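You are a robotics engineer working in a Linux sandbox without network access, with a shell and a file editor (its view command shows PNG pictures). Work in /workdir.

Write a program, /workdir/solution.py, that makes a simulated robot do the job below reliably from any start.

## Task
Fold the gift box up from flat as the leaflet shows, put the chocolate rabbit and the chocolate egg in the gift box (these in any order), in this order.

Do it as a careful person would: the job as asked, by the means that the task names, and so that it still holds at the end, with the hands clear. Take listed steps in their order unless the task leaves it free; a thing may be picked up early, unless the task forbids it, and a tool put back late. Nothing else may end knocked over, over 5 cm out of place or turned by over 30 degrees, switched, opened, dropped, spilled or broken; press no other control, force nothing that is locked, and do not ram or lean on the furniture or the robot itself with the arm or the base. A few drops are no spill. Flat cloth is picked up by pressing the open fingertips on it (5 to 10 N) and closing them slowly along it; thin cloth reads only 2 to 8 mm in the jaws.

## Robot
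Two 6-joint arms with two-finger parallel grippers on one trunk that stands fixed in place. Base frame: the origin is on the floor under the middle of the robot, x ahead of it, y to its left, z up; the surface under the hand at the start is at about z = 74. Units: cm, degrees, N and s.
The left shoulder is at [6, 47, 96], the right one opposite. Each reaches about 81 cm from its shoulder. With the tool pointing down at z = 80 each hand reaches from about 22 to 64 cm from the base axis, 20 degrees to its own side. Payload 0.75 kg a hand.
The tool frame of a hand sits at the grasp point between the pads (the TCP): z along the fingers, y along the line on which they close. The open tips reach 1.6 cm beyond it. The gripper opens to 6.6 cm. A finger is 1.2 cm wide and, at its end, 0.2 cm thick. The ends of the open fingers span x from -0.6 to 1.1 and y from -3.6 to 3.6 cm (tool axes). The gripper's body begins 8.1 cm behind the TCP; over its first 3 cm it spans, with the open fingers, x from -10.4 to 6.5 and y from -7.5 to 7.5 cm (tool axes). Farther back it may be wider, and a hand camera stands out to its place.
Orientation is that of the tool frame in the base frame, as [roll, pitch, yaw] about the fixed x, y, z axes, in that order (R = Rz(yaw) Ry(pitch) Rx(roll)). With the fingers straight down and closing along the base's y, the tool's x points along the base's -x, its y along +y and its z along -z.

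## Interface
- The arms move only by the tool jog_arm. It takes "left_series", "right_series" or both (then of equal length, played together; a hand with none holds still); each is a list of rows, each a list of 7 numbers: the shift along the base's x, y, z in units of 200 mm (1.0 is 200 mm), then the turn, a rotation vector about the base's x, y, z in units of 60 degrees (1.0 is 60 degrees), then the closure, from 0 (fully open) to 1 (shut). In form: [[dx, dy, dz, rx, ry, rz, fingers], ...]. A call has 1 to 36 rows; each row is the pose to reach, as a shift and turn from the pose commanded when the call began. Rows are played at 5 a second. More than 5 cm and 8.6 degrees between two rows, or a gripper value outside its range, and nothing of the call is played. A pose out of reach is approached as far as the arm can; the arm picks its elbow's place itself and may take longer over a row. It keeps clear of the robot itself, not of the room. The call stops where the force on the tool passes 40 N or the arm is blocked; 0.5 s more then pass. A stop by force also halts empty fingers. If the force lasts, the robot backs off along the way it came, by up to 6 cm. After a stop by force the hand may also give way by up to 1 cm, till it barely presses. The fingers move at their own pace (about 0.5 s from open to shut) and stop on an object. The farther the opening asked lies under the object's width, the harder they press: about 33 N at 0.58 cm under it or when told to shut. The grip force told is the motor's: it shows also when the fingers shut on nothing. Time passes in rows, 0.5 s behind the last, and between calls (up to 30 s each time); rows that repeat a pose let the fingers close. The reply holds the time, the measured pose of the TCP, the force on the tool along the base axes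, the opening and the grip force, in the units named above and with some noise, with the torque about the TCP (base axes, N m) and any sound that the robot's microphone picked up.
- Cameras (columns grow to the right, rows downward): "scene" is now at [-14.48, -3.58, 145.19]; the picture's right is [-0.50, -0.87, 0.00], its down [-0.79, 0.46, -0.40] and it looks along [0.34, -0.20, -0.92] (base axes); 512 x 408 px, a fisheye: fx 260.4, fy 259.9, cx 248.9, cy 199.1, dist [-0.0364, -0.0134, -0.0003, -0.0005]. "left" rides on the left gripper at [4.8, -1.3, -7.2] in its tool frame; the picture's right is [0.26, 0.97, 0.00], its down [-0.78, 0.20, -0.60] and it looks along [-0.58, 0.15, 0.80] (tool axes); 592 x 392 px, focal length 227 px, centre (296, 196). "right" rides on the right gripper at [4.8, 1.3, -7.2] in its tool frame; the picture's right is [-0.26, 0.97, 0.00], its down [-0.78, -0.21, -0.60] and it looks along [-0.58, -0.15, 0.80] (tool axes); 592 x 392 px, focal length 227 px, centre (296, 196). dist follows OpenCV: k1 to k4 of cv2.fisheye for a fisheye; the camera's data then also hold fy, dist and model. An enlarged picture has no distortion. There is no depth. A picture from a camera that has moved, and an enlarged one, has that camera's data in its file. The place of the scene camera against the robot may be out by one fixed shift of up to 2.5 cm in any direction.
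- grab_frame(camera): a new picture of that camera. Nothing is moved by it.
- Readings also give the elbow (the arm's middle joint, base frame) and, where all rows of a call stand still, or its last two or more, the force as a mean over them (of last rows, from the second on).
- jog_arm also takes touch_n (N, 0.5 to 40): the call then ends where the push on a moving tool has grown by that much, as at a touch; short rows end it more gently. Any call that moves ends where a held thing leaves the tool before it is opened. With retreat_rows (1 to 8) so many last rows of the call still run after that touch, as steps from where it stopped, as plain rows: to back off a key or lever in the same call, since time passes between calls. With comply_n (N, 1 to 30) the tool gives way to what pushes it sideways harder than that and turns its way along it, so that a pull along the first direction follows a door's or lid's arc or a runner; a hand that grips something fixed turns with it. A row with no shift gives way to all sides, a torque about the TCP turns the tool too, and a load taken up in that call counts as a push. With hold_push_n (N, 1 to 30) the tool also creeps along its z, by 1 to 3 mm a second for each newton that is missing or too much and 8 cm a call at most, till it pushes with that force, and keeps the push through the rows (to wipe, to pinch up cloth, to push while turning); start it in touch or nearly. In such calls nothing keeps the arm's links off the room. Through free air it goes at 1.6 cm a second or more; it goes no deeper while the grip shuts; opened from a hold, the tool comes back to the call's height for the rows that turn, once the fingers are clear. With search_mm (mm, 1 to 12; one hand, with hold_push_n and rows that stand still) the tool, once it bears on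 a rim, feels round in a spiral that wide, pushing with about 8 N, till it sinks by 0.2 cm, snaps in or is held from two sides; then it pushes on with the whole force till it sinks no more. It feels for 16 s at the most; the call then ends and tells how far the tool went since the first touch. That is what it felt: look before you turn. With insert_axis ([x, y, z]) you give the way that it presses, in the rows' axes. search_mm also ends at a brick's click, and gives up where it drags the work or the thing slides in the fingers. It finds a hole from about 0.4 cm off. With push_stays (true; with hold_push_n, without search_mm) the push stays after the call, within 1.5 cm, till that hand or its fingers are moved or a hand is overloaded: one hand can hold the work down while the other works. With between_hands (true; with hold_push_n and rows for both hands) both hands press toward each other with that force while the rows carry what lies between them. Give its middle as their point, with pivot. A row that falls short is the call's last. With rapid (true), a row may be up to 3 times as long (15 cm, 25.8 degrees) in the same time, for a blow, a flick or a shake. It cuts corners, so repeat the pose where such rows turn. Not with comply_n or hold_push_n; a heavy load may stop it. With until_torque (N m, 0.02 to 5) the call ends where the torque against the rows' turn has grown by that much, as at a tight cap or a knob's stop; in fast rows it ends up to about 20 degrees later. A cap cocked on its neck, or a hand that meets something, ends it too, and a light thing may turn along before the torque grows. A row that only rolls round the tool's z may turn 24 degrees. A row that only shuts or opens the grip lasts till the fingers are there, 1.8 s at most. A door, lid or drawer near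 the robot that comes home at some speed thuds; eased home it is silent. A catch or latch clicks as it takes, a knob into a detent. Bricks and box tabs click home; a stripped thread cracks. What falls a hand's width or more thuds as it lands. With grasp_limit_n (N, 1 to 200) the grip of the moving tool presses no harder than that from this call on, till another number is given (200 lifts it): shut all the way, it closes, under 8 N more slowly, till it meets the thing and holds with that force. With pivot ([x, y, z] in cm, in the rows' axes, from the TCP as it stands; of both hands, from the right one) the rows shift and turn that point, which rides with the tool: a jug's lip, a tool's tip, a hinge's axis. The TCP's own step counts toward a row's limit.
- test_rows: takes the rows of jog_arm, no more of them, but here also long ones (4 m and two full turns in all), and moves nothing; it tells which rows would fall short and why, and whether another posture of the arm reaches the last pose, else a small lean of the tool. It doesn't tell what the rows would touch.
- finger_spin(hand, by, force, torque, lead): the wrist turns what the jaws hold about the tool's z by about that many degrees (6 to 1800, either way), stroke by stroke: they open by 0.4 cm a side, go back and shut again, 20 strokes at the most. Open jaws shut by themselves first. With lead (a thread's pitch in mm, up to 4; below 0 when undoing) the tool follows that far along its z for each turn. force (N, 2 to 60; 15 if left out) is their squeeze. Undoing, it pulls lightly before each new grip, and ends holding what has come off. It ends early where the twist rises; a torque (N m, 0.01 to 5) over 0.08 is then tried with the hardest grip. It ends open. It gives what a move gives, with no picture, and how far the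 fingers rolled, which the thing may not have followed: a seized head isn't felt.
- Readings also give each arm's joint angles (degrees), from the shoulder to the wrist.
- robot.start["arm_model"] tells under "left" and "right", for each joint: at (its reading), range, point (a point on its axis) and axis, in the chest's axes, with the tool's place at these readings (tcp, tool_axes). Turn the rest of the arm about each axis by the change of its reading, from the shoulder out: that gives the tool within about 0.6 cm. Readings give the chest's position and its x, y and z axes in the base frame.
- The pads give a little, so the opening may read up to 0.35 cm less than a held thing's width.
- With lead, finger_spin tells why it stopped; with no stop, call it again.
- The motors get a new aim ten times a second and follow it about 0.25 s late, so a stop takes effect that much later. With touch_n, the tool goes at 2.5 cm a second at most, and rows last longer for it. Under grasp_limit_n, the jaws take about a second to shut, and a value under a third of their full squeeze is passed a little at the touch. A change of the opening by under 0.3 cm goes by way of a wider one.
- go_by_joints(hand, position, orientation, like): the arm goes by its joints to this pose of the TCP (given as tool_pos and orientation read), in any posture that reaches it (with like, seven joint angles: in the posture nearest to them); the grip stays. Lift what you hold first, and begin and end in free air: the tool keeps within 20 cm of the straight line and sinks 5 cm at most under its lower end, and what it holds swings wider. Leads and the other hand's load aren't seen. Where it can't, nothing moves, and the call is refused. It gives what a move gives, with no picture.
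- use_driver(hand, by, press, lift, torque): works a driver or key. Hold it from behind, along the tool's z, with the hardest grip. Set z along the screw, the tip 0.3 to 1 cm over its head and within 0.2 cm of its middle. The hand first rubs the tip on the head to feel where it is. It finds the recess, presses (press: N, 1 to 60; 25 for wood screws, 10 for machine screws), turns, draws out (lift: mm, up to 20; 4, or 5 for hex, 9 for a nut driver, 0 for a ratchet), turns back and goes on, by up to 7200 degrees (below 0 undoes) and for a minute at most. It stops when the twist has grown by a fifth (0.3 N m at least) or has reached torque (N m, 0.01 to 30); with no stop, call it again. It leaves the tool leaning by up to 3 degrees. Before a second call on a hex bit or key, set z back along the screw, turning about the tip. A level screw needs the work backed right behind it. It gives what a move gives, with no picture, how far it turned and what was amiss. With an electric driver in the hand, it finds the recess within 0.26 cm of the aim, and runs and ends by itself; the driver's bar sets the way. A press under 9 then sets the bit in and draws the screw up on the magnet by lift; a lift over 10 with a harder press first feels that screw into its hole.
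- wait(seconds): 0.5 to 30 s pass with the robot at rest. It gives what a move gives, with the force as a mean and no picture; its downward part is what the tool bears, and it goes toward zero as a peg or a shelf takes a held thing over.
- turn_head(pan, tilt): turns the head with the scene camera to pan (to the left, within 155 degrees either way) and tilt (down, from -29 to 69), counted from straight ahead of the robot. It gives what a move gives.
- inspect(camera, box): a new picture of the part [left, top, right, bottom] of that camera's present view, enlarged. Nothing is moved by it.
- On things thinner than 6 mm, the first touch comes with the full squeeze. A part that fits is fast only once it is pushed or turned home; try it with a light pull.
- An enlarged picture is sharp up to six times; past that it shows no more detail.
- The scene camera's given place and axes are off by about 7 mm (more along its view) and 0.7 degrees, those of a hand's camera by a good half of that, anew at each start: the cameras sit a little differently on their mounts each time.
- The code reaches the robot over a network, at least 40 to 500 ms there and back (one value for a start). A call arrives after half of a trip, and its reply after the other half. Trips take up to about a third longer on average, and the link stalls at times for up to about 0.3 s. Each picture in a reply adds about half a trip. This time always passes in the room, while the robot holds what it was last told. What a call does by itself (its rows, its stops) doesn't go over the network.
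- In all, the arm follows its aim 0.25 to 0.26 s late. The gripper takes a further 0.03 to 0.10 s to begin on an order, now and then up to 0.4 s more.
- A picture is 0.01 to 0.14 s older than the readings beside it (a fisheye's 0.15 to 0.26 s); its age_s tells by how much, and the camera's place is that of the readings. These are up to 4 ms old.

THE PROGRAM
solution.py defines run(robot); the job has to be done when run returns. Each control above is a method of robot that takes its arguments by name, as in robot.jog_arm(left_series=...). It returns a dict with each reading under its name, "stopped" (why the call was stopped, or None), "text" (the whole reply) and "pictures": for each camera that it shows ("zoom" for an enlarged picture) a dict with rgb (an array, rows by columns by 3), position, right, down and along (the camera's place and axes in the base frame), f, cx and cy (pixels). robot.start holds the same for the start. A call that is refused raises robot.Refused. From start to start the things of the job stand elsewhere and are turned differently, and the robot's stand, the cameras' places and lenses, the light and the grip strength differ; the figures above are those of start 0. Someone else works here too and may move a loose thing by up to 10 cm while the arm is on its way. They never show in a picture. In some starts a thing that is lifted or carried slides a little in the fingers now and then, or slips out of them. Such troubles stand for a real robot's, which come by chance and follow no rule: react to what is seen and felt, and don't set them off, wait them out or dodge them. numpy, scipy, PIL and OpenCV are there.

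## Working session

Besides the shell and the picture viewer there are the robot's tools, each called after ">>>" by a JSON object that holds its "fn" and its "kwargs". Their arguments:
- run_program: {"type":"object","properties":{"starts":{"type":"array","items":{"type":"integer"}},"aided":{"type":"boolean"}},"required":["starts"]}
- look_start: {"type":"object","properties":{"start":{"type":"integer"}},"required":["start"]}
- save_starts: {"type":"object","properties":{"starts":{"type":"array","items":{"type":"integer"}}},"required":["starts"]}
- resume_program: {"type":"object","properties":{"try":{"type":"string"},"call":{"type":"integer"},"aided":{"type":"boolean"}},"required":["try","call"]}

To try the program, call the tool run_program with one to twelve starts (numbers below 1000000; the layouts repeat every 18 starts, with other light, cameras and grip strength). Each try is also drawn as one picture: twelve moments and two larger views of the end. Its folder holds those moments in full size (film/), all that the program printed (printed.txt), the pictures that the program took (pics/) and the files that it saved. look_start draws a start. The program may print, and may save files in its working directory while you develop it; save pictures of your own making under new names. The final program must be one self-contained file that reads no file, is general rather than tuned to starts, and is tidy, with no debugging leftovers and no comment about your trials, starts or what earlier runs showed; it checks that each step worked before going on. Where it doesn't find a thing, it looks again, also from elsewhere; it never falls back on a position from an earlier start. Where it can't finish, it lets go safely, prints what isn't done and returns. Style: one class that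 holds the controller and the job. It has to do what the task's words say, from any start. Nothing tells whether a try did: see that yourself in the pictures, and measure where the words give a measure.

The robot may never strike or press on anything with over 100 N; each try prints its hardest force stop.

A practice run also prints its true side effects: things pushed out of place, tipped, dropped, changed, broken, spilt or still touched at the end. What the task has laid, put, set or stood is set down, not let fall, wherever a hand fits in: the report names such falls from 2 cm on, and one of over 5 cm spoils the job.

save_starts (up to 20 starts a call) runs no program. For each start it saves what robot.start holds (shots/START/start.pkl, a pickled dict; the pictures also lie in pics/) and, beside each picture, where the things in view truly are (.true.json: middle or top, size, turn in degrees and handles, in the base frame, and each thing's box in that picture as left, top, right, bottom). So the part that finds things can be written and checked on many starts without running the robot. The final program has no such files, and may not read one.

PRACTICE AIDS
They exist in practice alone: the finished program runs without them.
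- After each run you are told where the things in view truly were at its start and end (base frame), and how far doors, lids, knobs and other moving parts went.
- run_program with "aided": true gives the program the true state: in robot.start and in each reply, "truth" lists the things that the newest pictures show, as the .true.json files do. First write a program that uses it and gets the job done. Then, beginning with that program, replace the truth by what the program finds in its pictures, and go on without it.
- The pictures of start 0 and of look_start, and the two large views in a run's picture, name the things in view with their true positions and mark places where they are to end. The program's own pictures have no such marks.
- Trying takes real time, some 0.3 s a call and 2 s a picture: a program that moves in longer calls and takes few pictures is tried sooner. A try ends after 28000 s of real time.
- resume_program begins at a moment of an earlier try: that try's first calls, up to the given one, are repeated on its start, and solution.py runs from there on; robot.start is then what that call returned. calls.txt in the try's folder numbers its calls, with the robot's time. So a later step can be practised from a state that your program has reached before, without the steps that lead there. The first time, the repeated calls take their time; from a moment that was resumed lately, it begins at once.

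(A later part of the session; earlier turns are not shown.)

```bash
cd /workdir; cat dev/p1_head.py
```

```text
"""Folds a roll-end gift box from its flat blank and puts a chocolate egg and rabbit into it.

Lengths are in cm, angles in degrees, forces in N. A hand is named by its side k: +1 left, -1 right.
The box frame lies in the middle of the box's floor, z counted from the table. Each hand sees it
in its own coordinates: y points to the end that this hand folds and x to the long wall that it
folds (the left hand takes the back wall), so one description of a move serves both hands.
A hand's attitude is (lean toward x, lean toward y, spin); at spin 0 the jaws close along y.
"""
import re
from itertools import product
from types import SimpleNamespace

import cv2
import numpy as np
from scipy import ndimage
from scipy.optimize import least_squares, minimize
from scipy.spatial.transform import Rotation

LEFT, RIGHT = 1, -1
SIDES = (LEFT, RIGHT)
NAMES = {LEFT: "left", RIGHT: "right"}
X, Y, Z = np.eye(3)
DOWN = np.diag([-1.0, 1.0, -1.0])
TABLE = 74.0
DECK = 17.3  # the hands must stay ahead of the robot's own deck
OPEN = 6.6

# The arms: driven joints, their friction band (deg), stiffness (N m / deg) and give under gravity.
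JOINTS = [0, 1, 3, 4, 5, 6]
BAND = np.array([0.2, 1.2, 0.46, 0.15, 0.15, 0.15])
STIFFNESS = np.array([3.0, 3.5, 5.2, 1.0, 1.3, 0.7])
SAG = np.array([0.0, 3.24, 0.72, 8.0, 3.7, 0.0])
AT_REST = np.array([0.0, 0.35, 0.0, 0.0, 0.0, 0.0])
TIP = (0.25, 0.0, 1.6)  # the point between the fingertips, in tool axes
PADS = (0.8, 0.0, 0.4)  # where they hold a chocolate best
CORNERS = np.array([[0.85, -3.33, 1.6], [0.85, 3.33, 1.6]])  # of the open fingertips, nearest to the camera

# The blank.
CARD = 0.3
HALF_WIDTH, HALF_LENGTH, WALL = 6.15, 9.3, 4.85
TOP_HINGE, FLAP_EDGE = 14.15, 19.35
EAR = [(0.4, 0), (4.65, 0), (4.65, 3.3), (3.2, 5.3), (0.4, 5.3)]
DOTS = np.array([[(1.5 - j) * 2.715 + 0.33 * (-1) ** i, (2.5 - i) * 2.67, CARD]
                 for i in range(6) for j in range(4)])
PINK_DOTS = np.array([(i + j) % 3 == 1 for i in range(6) for j in range(4)])

# The chocolates, as balls (x, y, z, radius), and the ways they can rest (roll, point to grip them by).
CHOCOLATES = {
    "egg": (np.array([[0, -1.9, 1.5, 1.5], [0, 1.9, 1.5, 1.5], [0.65, -1.3, 1.5, 1.5], [-0.65, -1.3, 1.5, 1.5],
                      [0.9, -0.3, 1.5, 1.5], [-0.9, -0.3, 1.5, 1.5], [0.6, 0.9, 1.5, 1.5], [-0.6, 0.9, 1.5, 1.5]]),
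            [(0, (0, -0.2, 1.3))]),
    "rabbit": (np.array([[0, -0.6, 2.2, 2.1], [0.85, -0.4, 1.6, 1.65], [-0.85, -0.4, 1.6, 1.65], [0, 0.8, 3.3, 1.9],
                         [0, 0.6, 2.1, 1.5], [-0.1, 1.2, 6.4, 1.4], [-0.4, 2.2, 6.3, 0.8], [1, -0.2, 6.9, 0.8],
                         [0, -0.9, 6.6, 0.7], [1.6, -1.2, 6.6, 0.6], [0.1, -1.8, 6.5, 0.5], [0, -2.6, 1.2, 0.6],
                         [1.45, 1.5, 0.6, 0.65], [-1.45, 1.5, 0.6, 0.65]]),
               [(0, (0, 0.1, 1.8)), (93, (0, 0, 2.7)), (-102, (0, 0, 2.7))])}
GENTLE = 9  # the squeeze that hollow chocolate is held with

WORK_X, WORK_Y = 36.5, 4.0  # the box is folded about here, where both hands reach all of it
UPRIGHT, RESTING, HOLDING = (0, 0, 0), (0, 22, 0), (0, 22, 90)


def sin(angle):
    return np.sin(np.radians(angle))


def cos(angle):
    return np.cos(np.radians(angle))


def turn(vector):
    """The rotation matrix of a rotation vector in degrees."""
    return Rotation.from_rotvec(np.radians(vector)).as_matrix()


def turn_of(matrix):
    return np.degrees(Rotation.from_matrix(matrix).as_rotvec())


def oriented(tilt, spin):
    """A tool that points down, spun about the vertical and then tilted."""
    return turn(tilt) @ turn(Z * spin) @ DOWN


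def tilt_and_spin(axes):
    hinge = np.cross(-Z, axes[:, 2])
    size = np.linalg.norm(hinge)
    tilt = hinge / max(size, 1e-9) * np.degrees(np.arctan2(size, -axes[2, 2]))
    return tilt, turn_of(turn(-tilt) @ axes @ DOWN)[2]


# ---------------------------------------------------------------- the arms

def forward(arm, q):
    """The TCP, the tool's axes and the Jacobian (per degree) at the joint angles q."""
    axes, shift, hinges, points = np.eye(3), np.zeros(3), [], []
    for axis, point, angle in zip(arm.axis, arm.point, q - arm.at):
        hinges.append(axes @ axis)
        points.append(axes @ point + shift)
        step = turn(axis * angle)
        shift = axes @ (point - step @ point) + shift
        axes = axes @ step
    tcp = axes @ arm.tcp + shift
    hinges = np.array(hinges)
    sweep = np.radians(np.cross(hinges, tcp - np.array(points)))
    return tcp, axes @ arm.axes, np.vstack([sweep.T, hinges.T])


def inverse(arm, tcp, axes, q):
    """The joint angles near q for a pose, and whether the arm can take it."""
    q = np.array(q, float)
    for _ in range(40):
        now, now_axes, jacobian = forward(arm, q)
        miss = np.r_[tcp - now, turn_of(axes @ now_axes.T)]
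        if np.abs(miss).max() < 1e-3:
            return q, bool(np.all((q > arm.range[:, 0] + 1) & (q < arm.range[:, 1] - 1)))
        step = np.linalg.solve(jacobian.T @ jacobian + 1e-5 * np.eye(6), jacobian.T @ miss)
        q += step * min(1, 20 / np.abs(step).max())
    return q, False


def sag(arm, q):
    """How far each joint gives under the arm's weight."""
    _, axes, jacobian = forward(arm, q)
    lever = np.cross(jacobian[3:].T, 0.014 * axes[:, 0] - 0.155 * axes[:, 2])[:, 2]
    return (0.573 * jacobian[2] + lever) * SAG


def hand_parts(opening):
    """The rail, motor, camera, wrist and fingers of a hand as blocks (from, to) along the tool's axes."""
    parts = [(-2.6, 2.6, -7.6, 7.6, -11.5, -7.0), (-10.6, -2.6, -2.3, 2.3, -13.0, -8.0),
             (2.6, 6.5, -2.6, 2.6, -8.8, -5.8), (-2.8, 2.8, -3.0, 3.0, -22.0, -11.0)]
    half = opening / 2
    for back, front, wide, thick in ((-7.0, -3.0, 1.7, 2.8), (-3.0, -0.7, 1.3, 1.9), (-0.7, 1.6, 0.9, 0.8)):
        parts += [(-wide, wide, half, half + thick, back, front), (-wide, wide, -half - thick, -half, back, front)]
    return np.reshape(parts, (-1, 3, 2))


def hand_shape(opening):
    """Points all over a hand, in tool axes."""
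    grids = [np.meshgrid(*[np.linspace(low, high, int((high - low) / 2.5) + 2) for low, high in part])
             for part in hand_parts(opening)]
    return np.vstack([np.stack(grid, -1).reshape(-1, 3) for grid in grids])


def hand_gap(tcp, axes, opening, balls):
    """The room between a hand and balls (x, y, z, radius)."""
    parts, middles = hand_parts(opening), ((balls[:, :3] - tcp) @ axes)[:, None]
    outside = np.maximum(parts[..., 0] - middles, middles - parts[..., 1])
    gaps = np.linalg.norm(outside.clip(0), axis=2) + outside.max(2).clip(max=0) - balls[:, 3:]
    return gaps.min(initial=np.inf)


# ---------------------------------------------------------------- the cameras

def camera_axes(picture):
    return np.array([picture["right"], picture["down"], picture["along"]])


def project(picture, points):
    """The pixels at which a picture shows points of the base frame."""
    x, y, z = np.moveaxis((np.asarray(points, float) - picture["position"]) @ camera_axes(picture).T, -1, 0)
    if picture.get("model") == "fisheye":
        radius = np.hypot(x, y) + 1e-9
        angle = np.arctan2(radius, z)
        scale = angle * np.polyval([*picture["dist"][::-1], 1], angle ** 2) / radius
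    else:
        scale = 1 / np.maximum(z, 0.1)
    return np.stack([picture["cx"] + picture["f"] * scale * x,
                     picture["cy"] + picture.get("fy", picture["f"]) * scale * y], -1) - 0.5


def on_level(picture, pixels, height):
    """Where the rays through pixels of an undistorted picture meet a level above the table."""
    flat = (np.asarray(pixels, float) + 0.5 - [picture["cx"], picture["cy"]]) / picture["f"]
    rays = np.concatenate([flat, np.ones_like(flat[..., :1])], -1) @ camera_axes(picture)
    length = (TABLE + height - picture["position"][2]) / np.minimum(rays[..., 2], -1e-3)
    return picture["position"] + rays * length[..., None]


def sample(picture, layer, points):
    """The values of a layer of a picture at points of the base frame; NaN outside of it."""
    u, v = np.moveaxis(project(picture, points), -1, 0)
    return ndimage.map_coordinates(layer.astype(np.float32), [v, u], order=1, cval=np.nan)


def colours(picture, blur=0.8):
    return cv2.GaussianBlur(picture["rgb"].astype(np.float32), (0, 0), blur).transpose(2, 0, 1) + 1


def card_mask(picture):
    red, green, blue = colours(picture)
    return (blue < 0.66 * green) & (red > 0.9 * green) & (red < 1.75 * green) & (green > 22)


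def dot_blobs(picture):
    """The pixels of the round holes in the card's colour, and which of them are pink."""
    labels, _ = ndimage.label(~card_mask(picture))
    rim = np.r_[labels[0], labels[-1], labels[:, 0], labels[:, -1]]
    pixels, pink = [], []
    for label, (rows, columns) in ndimage.value_indices(labels, ignore_value=0).items():
        if not 12 < len(rows) < 3000 or label in rim:
            continue
        blob = np.c_[columns, rows]
        small, large = np.sqrt(np.linalg.eigvalsh(np.cov(on_level(picture, blob, CARD)[:, :2].T)).clip(0))
        if small > 0.16 and large < min(0.46, 1.8 * small):
            red, green, _ = np.median(picture["rgb"][rows, columns], 0)
            pixels.append(blob.mean(0))
            pink.append(red > 1.38 * green)
    return np.reshape(pixels, (-1, 2)), np.array(pink, bool)


def find_dots(picture, expected):
    """The pixels of the dots on the box's floor and their places in the box frame, or None.

    The pattern repeats itself, so where only a part of it shows, the fit at the expected place wins.
    """
    pixels, pink = dot_blobs(picture)
    if len(pixels) < 7:
        return None
    seen = on_level(picture, pixels, CARD) @ [1, 1j, 0]
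    best, placed = 0, None
    for yaw in np.radians(np.arange(-90, 90, 3)):
        pattern = DOTS @ [1, 1j, 0] * np.exp(1j * yaw)
        middles = (seen[:, None] - pattern)[pink[:, None] == PINK_DOTS]
        apart = np.abs(middles[:, None] - middles)
        votes = np.clip(1 - (apart / 0.8) ** 2, 0, 1).sum(1) - 1.5 * (np.abs(middles - expected @ [1, 1j, 0]) > 2.5)
        if votes.max() > best:
            best, placed = votes.max(), pattern + middles[apart[votes.argmax()] < 0.55].mean()
    misses = np.abs(seen[:, None] - placed)
    good = misses.min(1) < 0.8
    if best < 5 or good.sum() < max(7, 0.6 * len(seen)):
        return None
    return pixels[good], DOTS[misses.argmin(1)[good]]


def floor_pose(picture, pixels, dots):
    """The middle and yaw of the box's floor, and how much too large the picture shows it."""
    seen, pattern = on_level(picture, pixels, CARD) @ [1, 1j, 0], dots @ [1, 1j, 0]
    weights = np.ones(len(seen))
    for _ in range(4):
        factor, middle = np.linalg.lstsq(np.c_[pattern, np.ones(len(seen))] * weights[:, None],
                                         seen * weights, rcond=None)[0]
        weights = 1 / np.maximum(np.abs(factor * pattern + middle - seen), 0.05)
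    return np.array([middle.real, middle.imag, TABLE]), np.degrees(np.angle(factor)), abs(factor)


def moved_camera(picture, shift, rotation=(0, 0, 0)):
    right, down, along = camera_axes(picture) @ turn(rotation).T
    return dict(picture, position=picture["position"] + shift, right=right, down=down, along=along)


def mount_error(pictures, tcp, axes):
    """How far a hand's camera is from its given place, in tool axes, by where it shows the open fingertips."""
    picture, light = pictures[0], np.max([colours(each, 0.6).max(0) for each in pictures], 0)
    pixels = []
    for corner in CORNERS:
        near, beyond = project(picture, tcp + [corner, corner + [0.5, -0.12 * corner[1], 0.8]] @ axes.T)
        u, v = near.astype(int) - 35
        window = cv2.resize(light[v:v + 70, u:u + 70], None, fx=4, fy=4).clip(0, 255).astype(np.uint8)
        labels, _ = ndimage.label(cv2.threshold(window, 0, 1, cv2.THRESH_BINARY_INV + cv2.THRESH_OTSU)[1])
        finger = np.argwhere(labels == np.bincount(labels[labels > 0]).argmax())[:, ::-1]
        pixels.append((finger[(finger @ (beyond - near)).argmax()] + 0.5) / 4 - 0.5 + [u, v])
    fit = least_squares(lambda x: (project(moved_camera(picture, axes @ x), tcp + CORNERS @ axes.T) - pixels).ravel(),
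                        np.zeros(3))
    return fit.x if np.abs(fit.fun).max() < 2.5 and np.linalg.norm(fit.x) < 2 else None


def find_leaflet(picture):
    """The middle and yaw of the leaflet's foot: a long straight step from blue mat to white board."""
    red, green, blue = colours(picture)
    blueness, card = np.log(blue / red), card_mask(picture)
    depth, width = np.arange(36, 76, 0.25), np.arange(-50, 50, 0.5)
    best, found = 0, None
    for yaw in np.arange(-30, 31, 1.0):
        grid = np.stack(np.broadcast_arrays(depth[:, None], width, TABLE), -1) @ turn(Z * yaw).T
        tone, light, yellow = (sample(picture, layer, grid) for layer in (blueness, green, card))
        near, far = slice(0, -5), slice(5, None)
        step = np.clip(np.nan_to_num(tone[near] - tone[far]) - 0.1, 0, 0.2) / 0.2
        step *= (light[far] > 0.8 * light[near]) & (yellow[near] < 0.5) & (yellow[far] < 0.5)
        score = ndimage.uniform_filter(step, (4, 84), mode="constant")
        if score.max() > best:
            row, column = np.unravel_index(score.argmax(), score.shape)
            best, found = score.max(), (grid[row + 2, column], yaw)
    return found if best > 0.35 else None


def find_table_edge(picture):
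    """How far ahead the table begins, by the farthest sharp step in colour across the view; 0 if the deck hides it."""
    depth, width, steps = np.arange(18, 38, 0.25), np.arange(-42, 43), 0
    for yaw in range(-6, 7):
        grid = np.stack(np.broadcast_arrays(depth[:, None], width, TABLE), -1) @ turn(Z * yaw).T
        tones = np.log([sample(picture, layer, grid) for layer in colours(picture)])
        step = np.nan_to_num(np.abs(tones[:, 4:] - tones[:, :-4]).max(0))
        steps = np.maximum(steps, np.percentile(step, 35, axis=1))
    edges = depth[2:-2][(steps > 0.3) & (steps == ndimage.maximum_filter(steps, 17))]
    return edges[edges > 25.3].max(initial=0)
```

```bash
cd /workdir; cat dev/p3_motion.py
```

```text
class GiftBoxRobot:
    """The controller of the two arms and the job."""

    def __init__(self, robot):
        self.robot = robot
        self.reading = robot.start
        self.hands = {k: self.new_hand(NAMES[k]) for k in SIDES}
        self.scene = None  # the scene camera's data with the head turned to the work
        self.scene_shift = np.zeros(3)
        self.picture = None  # the newest close picture of the box
        self.middle, self.yaw = np.array([WORK_X, 0.0, TABLE]), 0.0
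        self.leaflet, self.table_edge = None, 0
        self.folds = {**{(name, k): 0 for name in ("wall", "end", "flap") for k in SIDES},
                      **{("ear", k, side): 0 for k in SIDES for side in SIDES}}
        self.things = {}  # the chocolates as they were last seen
        self.worker = LEFT  # the hand that works while the other one holds the box
        self.carrying = False
        self.clicks = {k: 0 for k in SIDES}  # of the tabs at each end
        self.resync()

    # ------------------------------------------------------------ moving the arms

    def new_hand(self, name):
        model, chest = self.reading["arm_model"][name], np.array(self.reading["chest position"])
        axis = np.array(model["axis"])[JOINTS]
        u, _, v = np.linalg.svd(np.array(model["tool_axes"]).T)
        arm = SimpleNamespace(at=np.array(model["at"])[JOINTS], range=np.array(model["range"])[JOINTS],
                              point=np.array(model["point"])[JOINTS] + chest, tcp=model["tcp"] + chest,
                              axis=axis / np.linalg.norm(axis, axis=1, keepdims=True), axes=u @ v)
        return SimpleNamespace(name=name, arm=arm, point=TIP, opening=OPEN,
                               error=np.zeros(3), twist=np.eye(3), mount=np.zeros(3), mount_turn=np.zeros(3))

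    def call(self, control, **arguments):
        try:
            reply = getattr(self.robot, control)(**arguments)
        except self.robot.Refused as refusal:
            self.resync(False)
            raise RuntimeError(f"{control} was refused: {refusal}") from refusal
        self.reading = {**self.reading, **reply}
        heard = [line for line in reply["text"].splitlines() if line.startswith("heard")]
        self.clicks[self.worker] += "".join(heard).count("click")
        return reply

    def read_pose(self, k):
        name = NAMES[k]
        axes = Rotation.from_euler("xyz", self.reading[name + "_orientation"], degrees=True).as_matrix()
        return np.array(self.reading[name + "_tool_pos"]), axes

    def read_joints(self, k):
        guess = np.array(self.reading[NAMES[k] + "_joint angles"])[JOINTS]
        return inverse(self.hands[k].arm, *self.read_pose(k), guess)[0]

    def width(self, k):
        return self.reading[NAMES[k] + "_grip_width"]

    def tip(self, k):
        """Where the hand's working point has got to."""
        hand, (tcp, axes) = self.hands[k], self.read_pose(k)
        return tcp + hand.error + axes @ hand.twist @ hand.point

    def aim(self, k):
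        """Where the hand's working point is meant to be."""
        hand = self.hands[k]
        return hand.tcp + hand.axes @ hand.point

    def rest_command(self, k):
        """The command that the robot holds after it has stopped a call."""
        arm, q = self.hands[k].arm, self.read_joints(k)
        return forward(arm, q + sag(arm, q) + BAND * AT_REST)[:2]

    def resync(self, stopped=True):
        """Go on from where the hands are; only a stop changes the pose that the robot holds them at."""
        for k, hand in self.hands.items():
            tcp, axes = self.read_pose(k)
            hand.tcp, hand.axes, hand.q = tcp + hand.error, axes @ hand.twist, self.read_joints(k)
            hand.drag, hand.push = AT_REST.copy(), np.zeros(3)
            if stopped:
                hand.sent, hand.trim, hand.gain = self.rest_command(k), np.zeros(3), 1

    def joints_for(self, k, tcp, axes):
        hand = self.hands[k]
        return inverse(hand.arm, tcp - hand.error, axes @ hand.twist.T, hand.q)

    def plan(self, k, way, step, degrees):
        """Fine steps (TCP, axes, opening) through waypoints (point, axes, opening); None keeps a value."""
        hand = self.hands[k]
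        point, (tilt, spin), opening = self.aim(k), tilt_and_spin(hand.axes), hand.opening
        steps = []
        for waypoint in way:
            target, axes, width = (*waypoint, None, None)[:3]
            target = point if target is None else np.asarray(target, float)
            new_tilt, new_spin = (tilt, spin) if axes is None else tilt_and_spin(axes)
            opening = opening if width is None else width
            angle = np.hypot(np.linalg.norm(new_tilt - tilt), new_spin - spin)
            count = max(1, int(np.ceil(max(np.linalg.norm(target - point) / step, angle / degrees) - 1e-6)))
            for part in np.arange(1, count + 1) / count:
                axes = oriented(tilt + (new_tilt - tilt) * part, spin + (new_spin - spin) * part)
                steps.append((point + (target - point) * part - axes @ hand.point, axes, opening))
            point, tilt, spin = target, new_tilt, new_spin
        return steps

    def commands(self, k, steps, pushes, loading):
        """What to ask of the soft joints so that the hand follows the steps and exerts the pushes.

        Each joint is led by its sag, by its friction band in the way it moves (or, when loading,
        in the way it pushes) and by the torque that the push needs.
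        """
        hand, rows = self.hands[k], []
        for (tcp, axes, opening), push in zip(steps, pushes):
            q, reached = self.joints_for(k, tcp, axes)
            if not reached:
                self.resync(False)
                raise RuntimeError(f"the {hand.name} hand does not reach that far")
            jacobian = forward(hand.arm, q)[2]
            lever = 0.573 * jacobian[:3] + np.cross(jacobian[3:].T, axes @ hand.point / 100).T
            strain = lever.T @ push / STIFFNESS
            hand.drag = np.clip(strain / 0.2 if loading else hand.drag + (q - hand.q) / 0.08, -1, 1)
            hand.q, hand.tcp, hand.axes, hand.push = q, tcp, axes, push
            tcp, axes, _ = forward(hand.arm, q + sag(hand.arm, q) + BAND * hand.drag + strain)
            rows.append((tcp + hand.trim, axes, opening))
        return rows

    def within_limits(self, series):
        """The same series with rows put in wherever a step is longer than the robot takes."""
        last = {k: self.hands[k].sent for k in series}
        result = {k: [] for k in series}
        for rows in zip(*series.values()):
            moves = {k: (row[0] - last[k][0], turn_of(row[1] @ last[k][1].T)) for k, row in zip(series, rows)}
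            count = max(int(max(np.linalg.norm(shift) / 4.8, np.linalg.norm(angle) / 8.3)) + 1
                        for shift, angle in moves.values())
            for (k, (shift, angle)), row in zip(moves.items(), rows):
                result[k] += [(last[k][0] + shift * part, turn(angle * part) @ last[k][1], row[2])
                              for part in np.arange(1, count + 1) / count]
                last[k] = row
        return result

    def play(self, series, **options):
        """Send series of commands to the robot; raises RuntimeError if it stops short of their end."""
        slips = 0
        while any(series.values()):
            series = self.within_limits(series)
            rows = {NAMES[k] + "_series": [
                [*map(float, (tcp - self.hands[k].sent[0]) / 20),
                 *map(float, turn_of(axes @ self.hands[k].sent[1].T) / 60), float(1 - opening / OPEN)]
                for tcp, axes, opening in series[k][:36]] for k in series}
            reply = self.call("jog_arm", **rows, **options)
            stop, played = reply["stopped"], 36
            if stop and "held thing" in stop and slips < 4 and not self.carrying:
                # Card that shifts in the jaws ends the call like this: take the rows up again.
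                slips, row = slips + 1, re.search(r"row (\d+)", stop)
                played, count = max(0, int(row.group(1)) - 2) if row else 0, len(next(iter(series.values())))
                for k, hand in self.hands.items():
                    series.setdefault(k, [(*hand.sent, hand.opening)] * count)
                    hand.sent, hand.gain = (self.rest_command(k)[0] + hand.trim, self.rest_command(k)[1]), 1
            else:
                for k in series:
                    *self.hands[k].sent, self.hands[k].opening = series[k][:played][-1]
                if stop or "short" in reply["text"]:
                    self.resync("commanded pose is now" in reply["text"])
                    raise RuntimeError(stop or "a hand fell short of its pose")
            series = {k: commands[played:] for k, commands in series.items()}

    def drive(self, ways, pushes=None, step=2.5, degrees=5.5, dwell=0, loading=False, free=False, **options):
        """Move hands along ways in the base frame while their pushes change to the given ones.

        A push is one force, reached at the end, or a force for each step.
        A move through free air also trims away what the hand still misses by.
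        """
        series = {}
        for k, way in ways.items():
            steps = self.plan(k, way, step, degrees)
            steps += steps[-1:] * (2 if free else dwell)
            old = self.hands[k].push
            new = np.asarray((pushes or {}).get(k, old), float)
            if new.ndim == 1:
                new = np.linspace(old, new, len(steps) + 1)[1:]
            series[k] = self.commands(k, steps, [*new, *[new[-1]] * len(steps)], loading)
        count = max(map(len, series.values()))
        self.play({k: rows + rows[-1:] * (count - len(rows)) for k, rows in series.items()}, **options)
        for k in ways if free else ():
            hand = self.hands[k]
            miss = self.aim(k) - self.tip(k)
            hand.trim = hand.trim + (1 if np.linalg.norm(miss) > 0.9 else hand.gain) * np.clip(miss, -1.5, 1.5)
            hand.gain = 0.5

    def touch(self, sides, surface=None):
        """Let the fingertips bear lightly on what is under them; a known surface corrects the hands' heights."""
        self.drive({k: [(None,)] * 3 for k in sides}, {k: -5 * Z for k in sides}, loading=True)
        for k in sides:
            hand, (tcp, axes) = self.hands[k], self.read_pose(k)
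            if surface is not None:
                ends = [[TIP[0] + x, y * (hand.opening / 2 + 0.2), TIP[2]] for x in (-0.6, 0.6) for y in (-1, 1)]
                lowest = (tcp + hand.error + ends @ (axes @ hand.twist).T)[:, 2].min()
                hand.error = hand.error + Z * np.clip(TABLE + surface - lowest, -0.6, 0.6)
            hand.tcp = np.r_[hand.tcp[:2], tcp[2] + hand.error[2]]
            hand.q = self.joints_for(k, hand.tcp, hand.axes)[0]

    def bear_down(self, k, force):
        """Press with a force, and leave the joints in the middle of their friction so that they keep it."""
        self.drive({k: [(None,)] * 4}, {k: -force * Z}, loading=True)
        self.hands[k].drag = np.zeros(6)
        self.drive({k: [(None,)]})

    def set_jaws(self, k, opening, rows=3, **options):
        self.drive({k: [(None, None, opening)] * rows}, **options)

    # ------------------------------------------------------------ moving about the box

    def own_axes(self, k):
        return turn(Z * self.yaw) * [k, k, 1]

    def spot(self, k, *place):
        return self.middle + self.own_axes(k) @ place

    def own(self, k, point):
        return (point - self.middle) @ self.own_axes(k)

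    def facing(self, k, lean_x, lean_y, spin):
        return turn(Z * self.yaw) @ turn(Y * k * lean_x) @ turn(-X * k * lean_y) @ turn(Z * k * spin) @ DOWN

    def way(self, k, *points):
        """Waypoints from points (x, y, z[, attitude[, opening]]) in the hand's own coordinates."""
        points = [(*point, None, None) for point in points]
        return [(self.spot(k, *p[:3]), p[3] and self.facing(k, *p[3]), p[4]) for p in points]

    def work(self, k, *points, push=None, brace=None, **options):
        """Move one hand in its own coordinates; brace is a new push for the other hand, in that one's."""
        ways, pushes = {k: self.way(k, *points)}, {}
        if push is not None:
            pushes[k] = np.array(push) @ self.own_axes(k).T
        if brace is not None:
            ways[-k], pushes[-k] = [(None,)] * min(3, len(points)), self.own_axes(-k) @ brace
        self.drive(ways, pushes, **options)

    def line_up(self, k, attitude, opening=OPEN):
        """Turn the working hand to an attitude and the other one to hold the box, both well above it."""
        self.worker = k
        for hand in self.hands.values():
            hand.point = TIP
        self.drive({k: self.way(k, (0, 15, 11, attitude, opening)), -k: self.way(-k, (0, 11, 11, HOLDING, 0))},
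                   degrees=7, free=True)
        self.confirm_box()

    def best_attitude(self, k, place, attitudes, opening):
        """The first of some attitudes in which the hand has room at a place, or else the one with the most."""
        return max(attitudes, key=lambda attitude: min(0.7, self.clearance(
            k, self.spot(k, *place), self.facing(k, *attitude), opening)))

    def hold(self, k, x, y, attitude=HOLDING):
        """Pin the card to the table with the shut fingers."""
        self.work(k, (x, y, 8, attitude, 0), (x, y, 1.5), free=True)
        self.work(k, (x, y, CARD + 0.15), step=0.5)
        self.touch([k], CARD)
        self.bear_down(k, 17)
        self.confirm_box()

    def sink(self, k, point, heights):
        """Lower the working point from one height over a point to the next, until something bears the hand."""
        for height in heights:
            self.drive({k: [(point + height * Z,)]}, step=0.5, dwell=1)
            if self.tip(k)[2] > self.aim(k)[2] + 0.35:
                break

    def graze(self, k, point):
        """Lower the working point to about a point, until the fingertips barely bear on what is under them."""
        self.sink(k, point, (0.6, 0.25, -0.1, -0.45))
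        self.touch([k])
        self.drive({k: [(None,)] * 2}, {k: -0.5 * Z}, loading=True)

    def feel_table(self, k, x, y, heights=(0.45, 0.05), surface=0):
        """Set the working fingertip on the table; gives the height at which it just clears it."""
        self.sink(k, self.spot(k, x, y, 0), heights)
        self.touch([k], surface)
        return self.aim(k)[2] - TABLE + 0.05

    def rise(self, height):
        """Take the pushes off and lift the hands straight up."""
        ways = {k: [(None,)] * 2 for k in SIDES}
        if any(hand.push.any() for hand in self.hands.values()):
            self.drive(ways, {k: np.zeros(3) for k in SIDES})
        ways = {k: [(self.aim(k) + Z * (TABLE + height - self.aim(k)[2]),)] for k in SIDES
                if self.aim(k)[2] < TABLE + height - 0.5}
        if ways:
            self.drive(ways)

    def back_off(self):
        """Get clear of the work after a move was cut short: the working hand first, then the one that holds."""
        self.carrying = False
        for k in (self.worker, -self.worker) * 2:
            try:
                self.set_jaws(k, min(OPEN, self.width(k) + 1.5), grasp_limit_n=200)
                above = np.r_[self.aim(k)[:2], max(self.aim(k)[2], TABLE + 10)]
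                self.drive({k: [(above + Z,), (above,)]}, {k: [np.zeros(3)]}, step=1.5, free=True)
            except RuntimeError as trouble:
                print(f"backing off: {trouble}")

    def stand_by(self):
        """Let go of the box and rest the hands beside it, where they hide nothing of it."""
        self.rise(9)
        ways = {}
        for k, hand in self.hands.items():
            hand.point = TIP
            x, y, z = self.own(k, self.aim(k))
            ways[k] = self.way(k, (x / 2, max(y, 13), max(z, 12))) + [
                (np.array([WORK_X, WORK_Y + 21 * k, TABLE + 14]), oriented(-X * k * RESTING[1], 0))]
        self.drive(ways, step=3.5, degrees=7)

    def stand_aside(self):
        """Hold the hands high and wide apart, so that the scene camera sees the whole mat."""
        for hand in self.hands.values():
            hand.point = TIP
        self.rise(14)
        self.drive({k: [(np.array([33, 39 * k, TABLE + 27]), DOWN)] for k in SIDES}, step=3.5, degrees=7)

    def leaflet_gap(self, points):
        """How far points stay from the leaflet: a board 42 cm wide that leans back from its foot."""
        if self.leaflet is None:
            return np.inf
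        foot, yaw = self.leaflet
        x, y, z = ((np.asarray(points) - foot) @ turn(Z * yaw)).T
        return np.max([z * sin(19) - x * cos(19), np.abs(y) - 21.5, z - 27, x - 20], 0).min()

    def clearance(self, k, point, axes, opening, balls=np.zeros((0, 4)), elbow=22):
        """The room that a hand with its tips at a point has from deck, leaflet and balls; -inf out of its reach."""
        hand, tcp = self.hands[k], point - axes @ TIP
        toward = tcp - hand.arm.point[0]
        heading = -k * np.degrees(np.arctan2(toward[1], toward[0]))
        q, reached = inverse(hand.arm, tcp, axes, [heading, 25, 70, 0, 70, heading + k * tilt_and_spin(axes)[1]])
        if not reached or q[2] < elbow or np.abs(q[3:]).max() > 165:
            return -np.inf
        points = tcp + hand_shape(opening) @ axes.T
        deck_gap = points[:, 0].min() - hand.error[0] - DECK
        return min(deck_gap, self.leaflet_gap(points), hand_gap(tcp, axes, opening, balls))

    # ------------------------------------------------------------ looking

    def zoom(self, middle, reach):
        """An enlarged scene picture of the table within a reach (along x, along y) of a point."""
        corners = [[middle[0] + a * reach[0], middle[1] + b * reach[1], TABLE + z]
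                   for a in (-1, 0, 1) for b in (-1, 0, 1) for z in (0, 6)]
        pixels = project(moved_camera(self.scene, self.scene_shift), corners).clip(0, self.scene["rgb"].shape[1::-1])
        box = [int(value) for value in (*pixels.min(0), *pixels.max(0))]
        return moved_camera(self.call("inspect", camera="scene", box=box)["pictures"]["zoom"], self.scene_shift)

    def hand_picture(self, k):
        """A picture of the hand's camera, with the camera's place set right."""
        hand = self.hands[k]
        picture = self.call("grab_frame", camera=hand.name)["pictures"][hand.name]
        tcp, axes = self.read_pose(k)
        rotation, tip = axes @ hand.mount_turn, tcp + axes @ TIP
        arm = picture["position"] - tip
        return moved_camera(picture, turn(rotation) @ arm - arm + axes @ hand.mount + hand.error, rotation)

    def spot_box(self, near):
        """Look for the box's floor near a place; gives the scale at which it shows, or None."""
        for _ in range(2):
            picture = self.zoom(near, (13, 22))
            dots = find_dots(picture, self.middle)
            if dots is None:
                return None
            self.middle, self.yaw, scale = floor_pose(picture, *dots)
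            self.picture = picture
            if np.linalg.norm(self.middle[:2] - near[:2]) < 3:
                break
            near = self.middle
        return scale

    def glance(self):
        """Follow the box between the hands, if enough of its floor shows; tells whether it has moved far."""
        picture = self.zoom(self.middle, (11, 15))
        dots = find_dots(picture, self.middle)
        if dots is None:
            return False
        middle, yaw, _ = floor_pose(picture, *dots)
        far = np.linalg.norm(middle - self.middle) > 1.5 or abs(yaw - self.yaw) > 8
        if far and len(dots[0]) < 11:
            return False
        self.middle, self.yaw = middle, yaw
        return far

    def confirm_box(self):
        if self.glance():
            raise RuntimeError("the box has moved")

    def locate_box(self):
        """Measure where the box lies; if it is not where it was, search the mat with the hands aside."""
        scale = self.spot_box(self.middle)
        if scale is None:
            self.stand_aside()
            for near in (self.middle, *[np.array([x, y]) for x in (34, 50) for y in (0, -22, 22)]):
                scale = scale or self.spot_box(near)
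        if scale is None:
            raise RuntimeError("the box is nowhere to be seen")
        return scale

    def survey(self):
        """Find the box and the leaflet."""
        self.rise(29)
        self.stand_aside()
        self.call("turn_head", pan=0, tilt=55)
        self.scene = self.call("grab_frame", camera="scene")["pictures"]["scene"]
        scale = self.locate_box()
        self.scene_shift[2] += (self.scene["position"][2] - TABLE) * (1 / scale - 1)
        self.locate_box()
        for reach in ((17, 40), (22, 48)):
            self.leaflet = self.leaflet or find_leaflet(self.zoom((56, 0), reach))

    def view_errors(self, k):
        """Look at the dots at three spins; gives the camera's mount error and how the hand is shifted and turned."""
        pictures, poses, shifts, turns = [], [], [], []
        for spin in (90, 0, -90):
            views = [(self.middle + [x, k * y, 10], oriented(-X * k * lean, k * spin))
                     for y, lean in ((2, 22), (6, 22), (9, 30), (13, 32), (17, 32)) for x in (0, -3, 3, -7, 7)]
            view = next((view for view in views if self.clearance(k, *view, OPEN, elbow=50) > 1), None)
            if view is None:
                continue
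            self.drive({k: [(view[0] + 3 * Z, view[1], OPEN), view]}, step=3.5, degrees=7, free=True)
            picture = self.hand_picture(k)
            found = find_dots(picture, self.middle)
            if found is None:
                continue
            pixels, dots = found[0], self.middle + found[1] @ turn(Z * self.yaw).T
            fit = least_squares(lambda x: (project(moved_camera(picture, x[:3], x[3:]), dots) - pixels).ravel(),
                                np.zeros(6), loss="soft_l1", f_scale=0.5)
            arm = self.tip(k) - picture["position"]
            shift = fit.x[:3] + turn(fit.x[3:]) @ arm - arm
            if np.std(fit.fun) < 1.5 and np.linalg.norm(shift) < 5:
                pictures.append(picture)
                poses.append(self.read_pose(k))
                shifts.append(shift)
                turns.append(fit.x[3:] @ poses[-1][1])
        mount = mount_error(pictures, *poses[0]) if len(pictures) >= 2 else None
        if mount is None:
            return None
        return mount, np.mean([shift - axes @ mount for shift, (_, axes) in zip(shifts, poses)], 0), np.mean(turns, 0)

    def calibrate(self):
        """Tie the hands and their cameras to the scene camera by the dots that all of them see."""
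        found = {}
        for k in SIDES:
            self.worker = k
            for _ in range(3):
                found[k], seen = self.view_errors(k), self.middle
                self.stand_aside()
                self.locate_box()
                if found[k] is not None and np.linalg.norm(self.middle - seen) < 0.3:
                    break
            else:
                raise RuntimeError(f"the {NAMES[k]} hand's camera does not see the box")
        offset = (found[LEFT][1] + found[RIGHT][1]) * [0.5, 0.5, 0]
        for k, hand in self.hands.items():
            hand.mount, hand.error, hand.mount_turn = found[k][0], found[k][1] - offset, found[k][2]
            hand.twist = turn(Z * hand.mount_turn[2])
            hand.tcp, hand.axes = hand.tcp + hand.error, hand.axes @ hand.twist
        self.scene_shift, self.middle = self.scene_shift - offset, self.middle - offset
        if self.leaflet:
            self.leaflet = self.leaflet[0] - offset, self.leaflet[1]
```

```bash
cd /workdir; cat dev/p4_fold.py
```

```text
    # ------------------------------------------------------------ folding

    def drag(self, x, y, yaw):
        """Slide the blank to a place with a fingertip on each end wall or, once that is up, on the floor."""
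        middle, yaw = np.array([x - 0.5 * (self.middle[0] > x + 0.5), y, TABLE]), yaw + 0.05 * (yaw - self.yaw)
        count = int(1.4 * max(np.linalg.norm(middle - self.middle), abs(yaw - self.yaw) / 5)) + 4
        poses = list(zip(np.linspace(self.middle, middle, count), np.linspace(self.yaw, yaw, count)))
        tracks, axes = {}, {}
        for k, hand in self.hands.items():
            if self.folds["end", k] > 30:
                grips = [(0, 3.8, oriented(-X * k * 26, 90 * k + self.yaw))]
            elif self.folds["flap", k] > 55:
                grips = [(0, 11.7, oriented(0 * X, 90 * k + self.yaw))]
            else:
                offsets = (0,) if self.folds["wall", LEFT] > 45 else (0, 2.5, -2.5, 4.5, -4.5)
                grips = [(across, 11.7, oriented(-X * k * 20, spin * k)) for spin, across in product((0, 90), offsets)]
            options = [([point + turn(Z * angle) @ [across, along * k, CARD] for point, angle in poses], grip)
                       for across, along, grip in grips]
            tracks[k], axes[k] = max(options, key=lambda option: min(
                1.5, *(self.clearance(k, option[0][end], option[1], 0) for end in (0, -1))))
            hand.point = TIP
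        self.drive({k: [(tracks[k][0] + 12 * Z, axes[k], 0), (tracks[k][0] + 7 * Z,)] for k in SIDES}, degrees=7)
        self.drive({k: [(tracks[k][0] + 1.2 * Z,)] for k in SIDES}, free=True)
        self.confirm_box()
        self.drive({k: [(tracks[k][0],)] for k in SIDES}, step=0.5)
        self.touch(SIDES, CARD)
        # A shoulder that rises on the way takes some of the push off the fingertip.
        rising = {k: self.joints_for(k, tracks[k][-1] - axes[k] @ TIP, axes[k])[0][1] < hand.q[1]
                  for k, hand in self.hands.items()}
        self.drive({k: [(None,)] * 2 for k in SIDES}, {k: -10 * Z for k in SIDES}, loading=True)
        self.drive({k: [(np.r_[point[:2], self.aim(k)[2]],) for point in tracks[k][1:]] for k in SIDES},
                   {k: [-(15 if rising[k] else 8) * Z] for k in SIDES}, dwell=2)
        self.middle, self.yaw = middle, yaw

    def crease(self, k):
        """Pin the other long wall and tip the blank up by the edge of this one, which loosens the crease there."""
        def arc(angle):
            return -HALF_WIDTH + 16.95 * cos(angle), 0.8, table + 16.95 * sin(angle)

        def along(angle):
            return -9 * cos(angle - 6), 0, -9 * sin(angle - 6)

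        self.line_up(k, self.best_attitude(k, (8.8, 0.8, 1), [(lean, 25, -90) for lean in (10, 8, 6)], OPEN))
        self.hands[k].point = (0.6, OPEN / 2, 1.6)
        self.work(k, (12.1, 2.8, 8), (11.9, 0.8, 1.5), free=True)
        self.hold(-k, 7.3, 0.8, self.best_attitude(
            -k, (7.3, 0.8, CARD), [(lean, *HOLDING[1:]) for lean in range(0, -13, -3)], 0))
        table = self.feel_table(k, 11.8, 0.8)
        self.work(k, arc(0), push=[(-1, 0, 0), (-2, 0, 0), (-4, 0, -1)], step=0.35)
        self.work(k, *[arc(0)] * 4, push=(-9, 0, -1), brace=(-2.7, 0, -17))
        for angles in ((1, 2, 3.5, 5, 7, 9), (11, 13.5, 16, 18.5, 21), (24, 27, 30, 33, 36, 36)):
            self.work(k, *map(arc, angles), push=along(angles[-1]), step=1)
        self.work(k, *map(arc, (32, 28, 24, 20)), push=(-3, 0, 0), step=2)
        self.work(k, (12.1, 0.8, 4), push=(0, 0, 0), brace=(0, 0, -10), step=1)

    def raise_wall(self, k):
        """Get a fingertip under the loosened long wall and lay it far over, so that it stays upright."""
        def edge(angle, under):
            return 6 + WALL * cos(angle), 3, WALL * sin(angle) - under

        def face(angle, radius=4.0):
            return (HALF_WIDTH + radius * cos(angle) + 0.2 * sin(angle), 3,
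                    0.15 + radius * sin(angle) - 0.2 * cos(angle))

        self.line_up(k, self.best_attitude(k, (8.8, 3, 1), [(lean, 28, -90) for lean in (11, 9, 7)], OPEN))
        self.hands[k].point = (0.6, OPEN / 2, 1.6)
        self.work(k, (12, 5, 8), (12, 3, 1.5), free=True)
        self.hold(-k, 0.7, 1.5)
        table = self.feel_table(k, 12, 3)
        self.work(k, (11.8, 3, table + 0.05), (10.8, 3, table + 0.05), push=[(0, 0, 0)], step=0.6)
        self.work(k, edge(15, 0.85), edge(20, 0.9), push=(-6, 0, 1), brace=(-2, 0, -17), step=0.7)
        self.work(k, *map(edge, (30, 40, 50, 60, 70), (1.0, 1.1, 1.2, 1.4, 1.5)), push=(-4, 0, 0), step=0.7)
        self.work(k, *map(face, (90, 100, 110, 120, 130, 138), (3.2, 3.5, 3.8, 4, 4, 4)), push=(-3, 0, -3.5), step=0.7)
        self.work(k, face(150), push=(-4.5, 0, -7), step=0.2, dwell=2)
        self.call("wait", seconds=10)
        self.folds["wall", k] = 90
        self.work(k, *map(face, range(130, 79, -10)), (9, 3, 3.5), push=(0, 0, 0), brace=(0, 0, -10), step=1)
        self.work(k, (9, 5, 8))

    def fold_ears(self, k, angle):
        """Take the ears of this end between the jaws and sweep them in, so far that they stay at 30 or 90 degrees."""
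        def at(x, y, z, lean=0, opening=3.6):
            return x * side, y, z, (lean * side, 15, 90), opening

        sweep, back = [(6.3, 12.9, 14), (4.2, 12.2, 14), (3.2, 11.1, 10)], [(5.6, 12.5)]
        if angle == 90:
            sweep += [(2.9, 10.3, 8), (2.9, 8, 0), (4, 6.3, -6), (5.1, 5.8, -8)]
            back = [(4, 6.5), (2.9, 8.5), (2.9, 12.5)]
        self.line_up(k, (0, 15, 90), 5)
        self.hold(-k, 0, 3)
        for side in (k, -k):
            if self.folds["ear", k, side] >= angle / 1.5:
                continue
            self.hands[k].point = (0, -1.8 * side, 1.6)
            start = 8 - 3.8 * np.tan(np.radians(np.clip(self.folds["ear", k, side], -20, 35)))
            self.work(k, at(start, 12.7, 8, 0, 5), at(start, 12.7, 1.4, 0, 5), free=True)
            for x, y, lean in sweep[int(start < 6.5):]:
                self.work(k, at(x, y, 1.4, lean), step=1, degrees=3, dwell=1)
            self.call("wait", seconds=1)
            self.folds["ear", k, side] = angle
            self.work(k, *(at(x, y, 1.6) for x, y in back), at(*back[-1], 8), step=1.5)

    def bend_flap(self, k):
        """Lift the box by its near wall to get a fingertip under the end flap, and bend that up.

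        The ears, turned in a little, keep the end wall flat meanwhile, so that the crease next to it gives.
        """
        def edge(angle):
            return -k, TOP_HINGE - 0.4 + 5.2 * cos(angle), table - 1 + 5.2 * sin(angle)

        wall = 6.4 * k, -2
        self.line_up(k, (0, 25, 0))
        self.hands[k].point = (0.25, k * OPEN / 2, 1.6)
        self.work(k, (-k, 20.6, 9), (-k, 20.6, 1.5), free=True)
        table = self.feel_table(k, -k, 20.5)
        self.work(-k, (*wall, 9, HOLDING, 4), (*wall, 6), free=True)
        self.confirm_box()
        self.work(-k, (*wall, 2.6), free=True)
        self.set_jaws(-k, 0, rows=4, grasp_limit_n=200)
        if self.width(-k) < 0.08:
            raise RuntimeError("the fingers have missed the near wall")
        self.work(-k, (*wall, 4.8), step=0.5, dwell=2)
        self.work(k, (-k, 20.3, table + 0.1), (-k, 18.7, table + 0.15), push=[(0, 0, 0)], step=0.5)
        self.work(k, (-k, 18.5, table + 0.2), push=(0, -4, 0), dwell=1)
        self.work(-k, (*wall, 2.6), push=(0, -3, -10), step=0.5, dwell=2)
        for angles in ((17, 22), (27, 32), (38, 44), (50, 56)):
            self.work(k, *map(edge, angles), push=[(0, -4 * cos(a - 35), -4 * sin(a - 35)) for a in angles], dwell=1)
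        self.work(k, (-k, 15.6, table + 3.3), (-k, 14.5, table + 3.2), push=(0, -3.5, -1), step=0.3, dwell=1)
        self.call("wait", seconds=10)
        self.work(k, (-k, 15.4, 2.9), (-k, 17, 2.3), (-k, 20, 2), (-k, 21, 4), push=(0, 0, 0), brace=(0, 0, 0), step=1)
        self.set_jaws(-k, 3, rows=4)

    def right_walls(self, k):
        """Push both long walls in, and then the ears of this end, until they stand straight."""
        self.line_up(k, (0, 15, 90), 4.5)
        self.hold(-k, 0, 3)
        for side in SIDES:
            self.hands[k].point = (0, -2.25 * side, 1.6)
            self.work(k, (9.8 * side, 4, 8), (9.8 * side, 4, 3.5))
            self.work(k, (6.4 * side, 4, 3.5), step=1, dwell=1)
            self.work(k, (8.5 * side, 4, 3.5), (8.5 * side, 4, 8))
        self.hands[k].point = TIP
        self.work(k, (0, 12.3, 7.5, (0, 10, 90), OPEN), (0, 12.3, 3), free=True)
        self.work(k, (0, 9.0, 3), step=0.7, dwell=1)
        self.work(k, (0, 11.5, 3), (0, 11.5, 8))

    def curl_flap(self, k):
        """Get a fingertip under the bent flap and lay it far over, so that it stays upright."""
        def at(lean, *places):
            return [(0, y, z, (0, lean, 0)) for y, z in places]

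        def face(*angles):
            return [(TOP_HINGE + 3.1 * cos(a) + 0.15 * sin(a), 0.15 + 3.1 * sin(a) - 0.15 * cos(a)) for a in angles]

        self.line_up(k, (0, 14, 0))
        self.hands[k].point = (0.25, k * OPEN / 2, 1.6)
        self.work(k, (0, 20, 9), (0, 19.6, 1.3), free=True)
        self.hold(-k, 0, 3.3)
        self.work(k, *at(14, (18, 1.3), (17.2, 1.8)), push=(0, -1, 0), step=0.6)
        self.work(k, *at(14, (16.2, 2.3)), push=(0, -2, 0), step=0.6)
        self.work(k, *at(14, (15.3, 2.7)), push=(0, -3, 0), step=0.6)
        self.work(k, *at(14, (14.3, 2.9)), push=(0, -3, 0), step=0.6)
        self.work(k, *at(15, *face(105, 120)), push=(0, -2, -2), step=0.7, dwell=2)
        self.work(k, *at(22, *face(135)), push=(0, -2, -3), step=0.7, dwell=2)
        self.work(k, *at(22, *face(145, 155)), push=(0, -1.5, -4), step=0.7, dwell=2)
        self.call("wait", seconds=8)
        self.work(k, *at(22, *face(135, 120, 105, 90), (16, 3.5)), push=(0, 0, 0), step=1)

    def lift_end(self, k):
        """Grip the curled panel and lift the end wall by it, which loosens the wall's crease."""
        def at(angle):
            lean = -angle / 2
            return (0, HALF_LENGTH + WALL * cos(angle) + 2.05 * sin(lean),
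                    0.15 + WALL * sin(angle) + 2.05 * cos(lean), (0, lean, 0))

        self.work(k, (0, TOP_HINGE, 7, UPRIGHT, 4), (0, TOP_HINGE, 5))
        self.work(k, (0, TOP_HINGE, 2.2, UPRIGHT), free=True)
        self.set_jaws(k, 0, rows=4, grasp_limit_n=200)
        self.folds["end", k] = 20
        self.work(k, *map(at, (8, 16, 24, 32, 40)), push=(0, -1, 3), step=1, dwell=10)
        self.work(k, at(32), at(24), push=(0, 0, 0), step=1)
        self.set_jaws(k, 5.3)

    def roll_end(self, k):
        """Raise the end wall with the outer finger and hold it there, while the inner one rolls the flap in."""
        def outer(y, z, lean=38, opening=OPEN):
            return 0, y - opening / 2 * cos(lean), z + opening / 2 * sin(lean), (0, lean, 0), opening

        def face(angle, radius):
            return outer(HALF_LENGTH + radius * cos(angle) + 0.2 * sin(angle),
                         0.15 + radius * sin(angle) - 0.2 * cos(angle))

        if self.folds["end", k] < 32:
            self.work(k, outer(15.5, 4, 10), outer(15.8, 2.4), outer(15.5, 1.6), free=True)
            self.hands[k].point = (0.25, k * OPEN / 2, 1.6)
            table = self.feel_table(k, 0, 15.5, (0.9, 0.5, 0.1), None)
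            self.hands[k].point = TIP
            self.work(k, outer(15.4, table + 0.4), push=[(0, 0, 0)], dwell=1)
            self.work(k, outer(13.2, table + 0.5), outer(12.4, 1.5), push=(0, -2, 1), step=0.7)
        else:
            self.work(k, outer(15, 7), outer(14.2, 2), free=True)
        self.work(k, *map(face, (40, 50, 60, 70, 78), (3.5, 3.6, 3.7, 3.8, 3.9)), push=(0, -3, 0), step=0.7, dwell=1)
        self.work(k, outer(9.35, 4.1), push=(0, -4, 0), step=0.3, dwell=3)
        self.work(k, *(outer(9.35, 4.1, 38 - 1.25 * i, OPEN - 0.41 * i) for i in range(1, 9)), step=0.15, dwell=1)
        opening = self.hands[k].opening
        for height, leans, push in ((4.2, (21, 14), (0, -3.5, -1.5)), (4.1, (7, 0), (0, -3, -3.5))):
            self.work(k, *(outer(9.35, height, lean, opening) for lean in leans), push=push, degrees=2.5, dwell=1)
        self.work(k, outer(9.35, 3, 0, opening), push=(0, -2, -4), step=0.25, dwell=1)
        self.work(k, outer(9.35, 2, 0, opening), push=(0, -1.5, -3.5), step=0.25, dwell=1)
        self.work(k, outer(9.35, 1.8, 0, 2.9), outer(9.35, 1.6, 0, 2.5), push=(0, -1, -2), step=0.12, dwell=1)
        self.work(k, outer(9.35, 1.5, 0, 2.1), outer(9.35, 1.5, 0, 1.7), push=(0, -1, -1), step=0.12, dwell=1)

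    def latch(self, k):
        """Pinch the double wall flat at its foot, then ease the pinch while drawing it down: its tabs click home.

        The tabs drag on the floor. Where that stalls the pinch, the hand rocks outward, which lifts them.
        """
        wall = np.clip(self.own(k, self.tip(k))[1] + self.width(k) / 2, HALF_LENGTH - 0.3, HALF_LENGTH + 0.7)
        for low in (1.55, 1.55, 1.1, 1.55, 1.1, 1.55):
            self.work(k, (0, wall - 0.3, low, UPRIGHT, 0), push=(0, 0, 0), brace=(0, 0, -12), step=0.15, dwell=5,
                      grasp_limit_n=200)
            if self.width(k) > 1.3:
                self.work(k, (0, wall - 0.6, low + 0.3, (0, 7, 0)), degrees=1.5, dwell=2)
                self.work(k, (0, wall - 0.3, low + 0.1, UPRIGHT), degrees=1.5, dwell=2)
            for height, squeeze, press in ((1.1, 9, 9), (0.8, 5, 7), (0.6, 3, 4)) if self.width(k) < 1.55 else ():
                self.work(k, (0, wall - 0.3, height), push=[(0, 0, -press)], step=0.08, dwell=3, grasp_limit_n=squeeze)
            self.set_jaws(k, 2.6, grasp_limit_n=200)
            if self.clicks[k]:
                break
            self.work(k, (0, wall - 0.7, 2.2), (0, wall - 0.7, 1.3), push=[(0, 0, 0)], free=True)
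        self.work(k, (0, wall - 0.3, 8.5), push=[(0, 0, 0)])

    def bring_box(self, place, slack=1):
        """Have the box lie at a place: within its margins of a pose (x, y, yaw)."""
        def there(tried):
            miss = np.abs(np.r_[self.middle[:2], self.yaw] - place.pose)
            return np.all(miss < place.margins * (slack + 0.15 * tried))

        self.until(there, lambda _: self.drag(*place.pose), self.look, tries=6)

    def wall_place(self, near):
        """Where to work on the near or the far long wall, with room between deck, table edge and leaflet."""
        def leaflet_foot(*offsets):
            return next((x for x in np.arange(40, 70, 0.25)
                         if self.leaflet_gap([[x, WORK_Y + y, TABLE] for y in offsets]) < 0), 70)

        if near:
            least = max(np.clip(leaflet_foot(0) - 14, 35.3, 35.8), self.table_edge + 12.3,
                        min(self.table_edge + 13.5, leaflet_foot(0) - 14))
            most = np.clip(leaflet_foot(0) - 12, least + 1, least + 2.2)
        else:
            most = max(np.clip(leaflet_foot(-3, 3, 9) - 15.4, 32.3, 35.3), self.table_edge + 10.3)
            least = max(most - 2.3, 31, self.table_edge + 8.3)
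        yaw = np.clip(self.leaflet[1], -8, 8) if leaflet_foot(-15, 0, 15) < most + 17 else 0
        return SimpleNamespace(pose=((least + most) / 2, WORK_Y + 2.5 * bool(self.table_edge), yaw),
                               margins=np.array([(most - least) / 2, 2.5, 4]))

    def end_place(self, *margins):
        """Where to work on the ends."""
        return SimpleNamespace(pose=(max(35.8, self.table_edge + 8), 1, 0), margins=np.array(margins))
```

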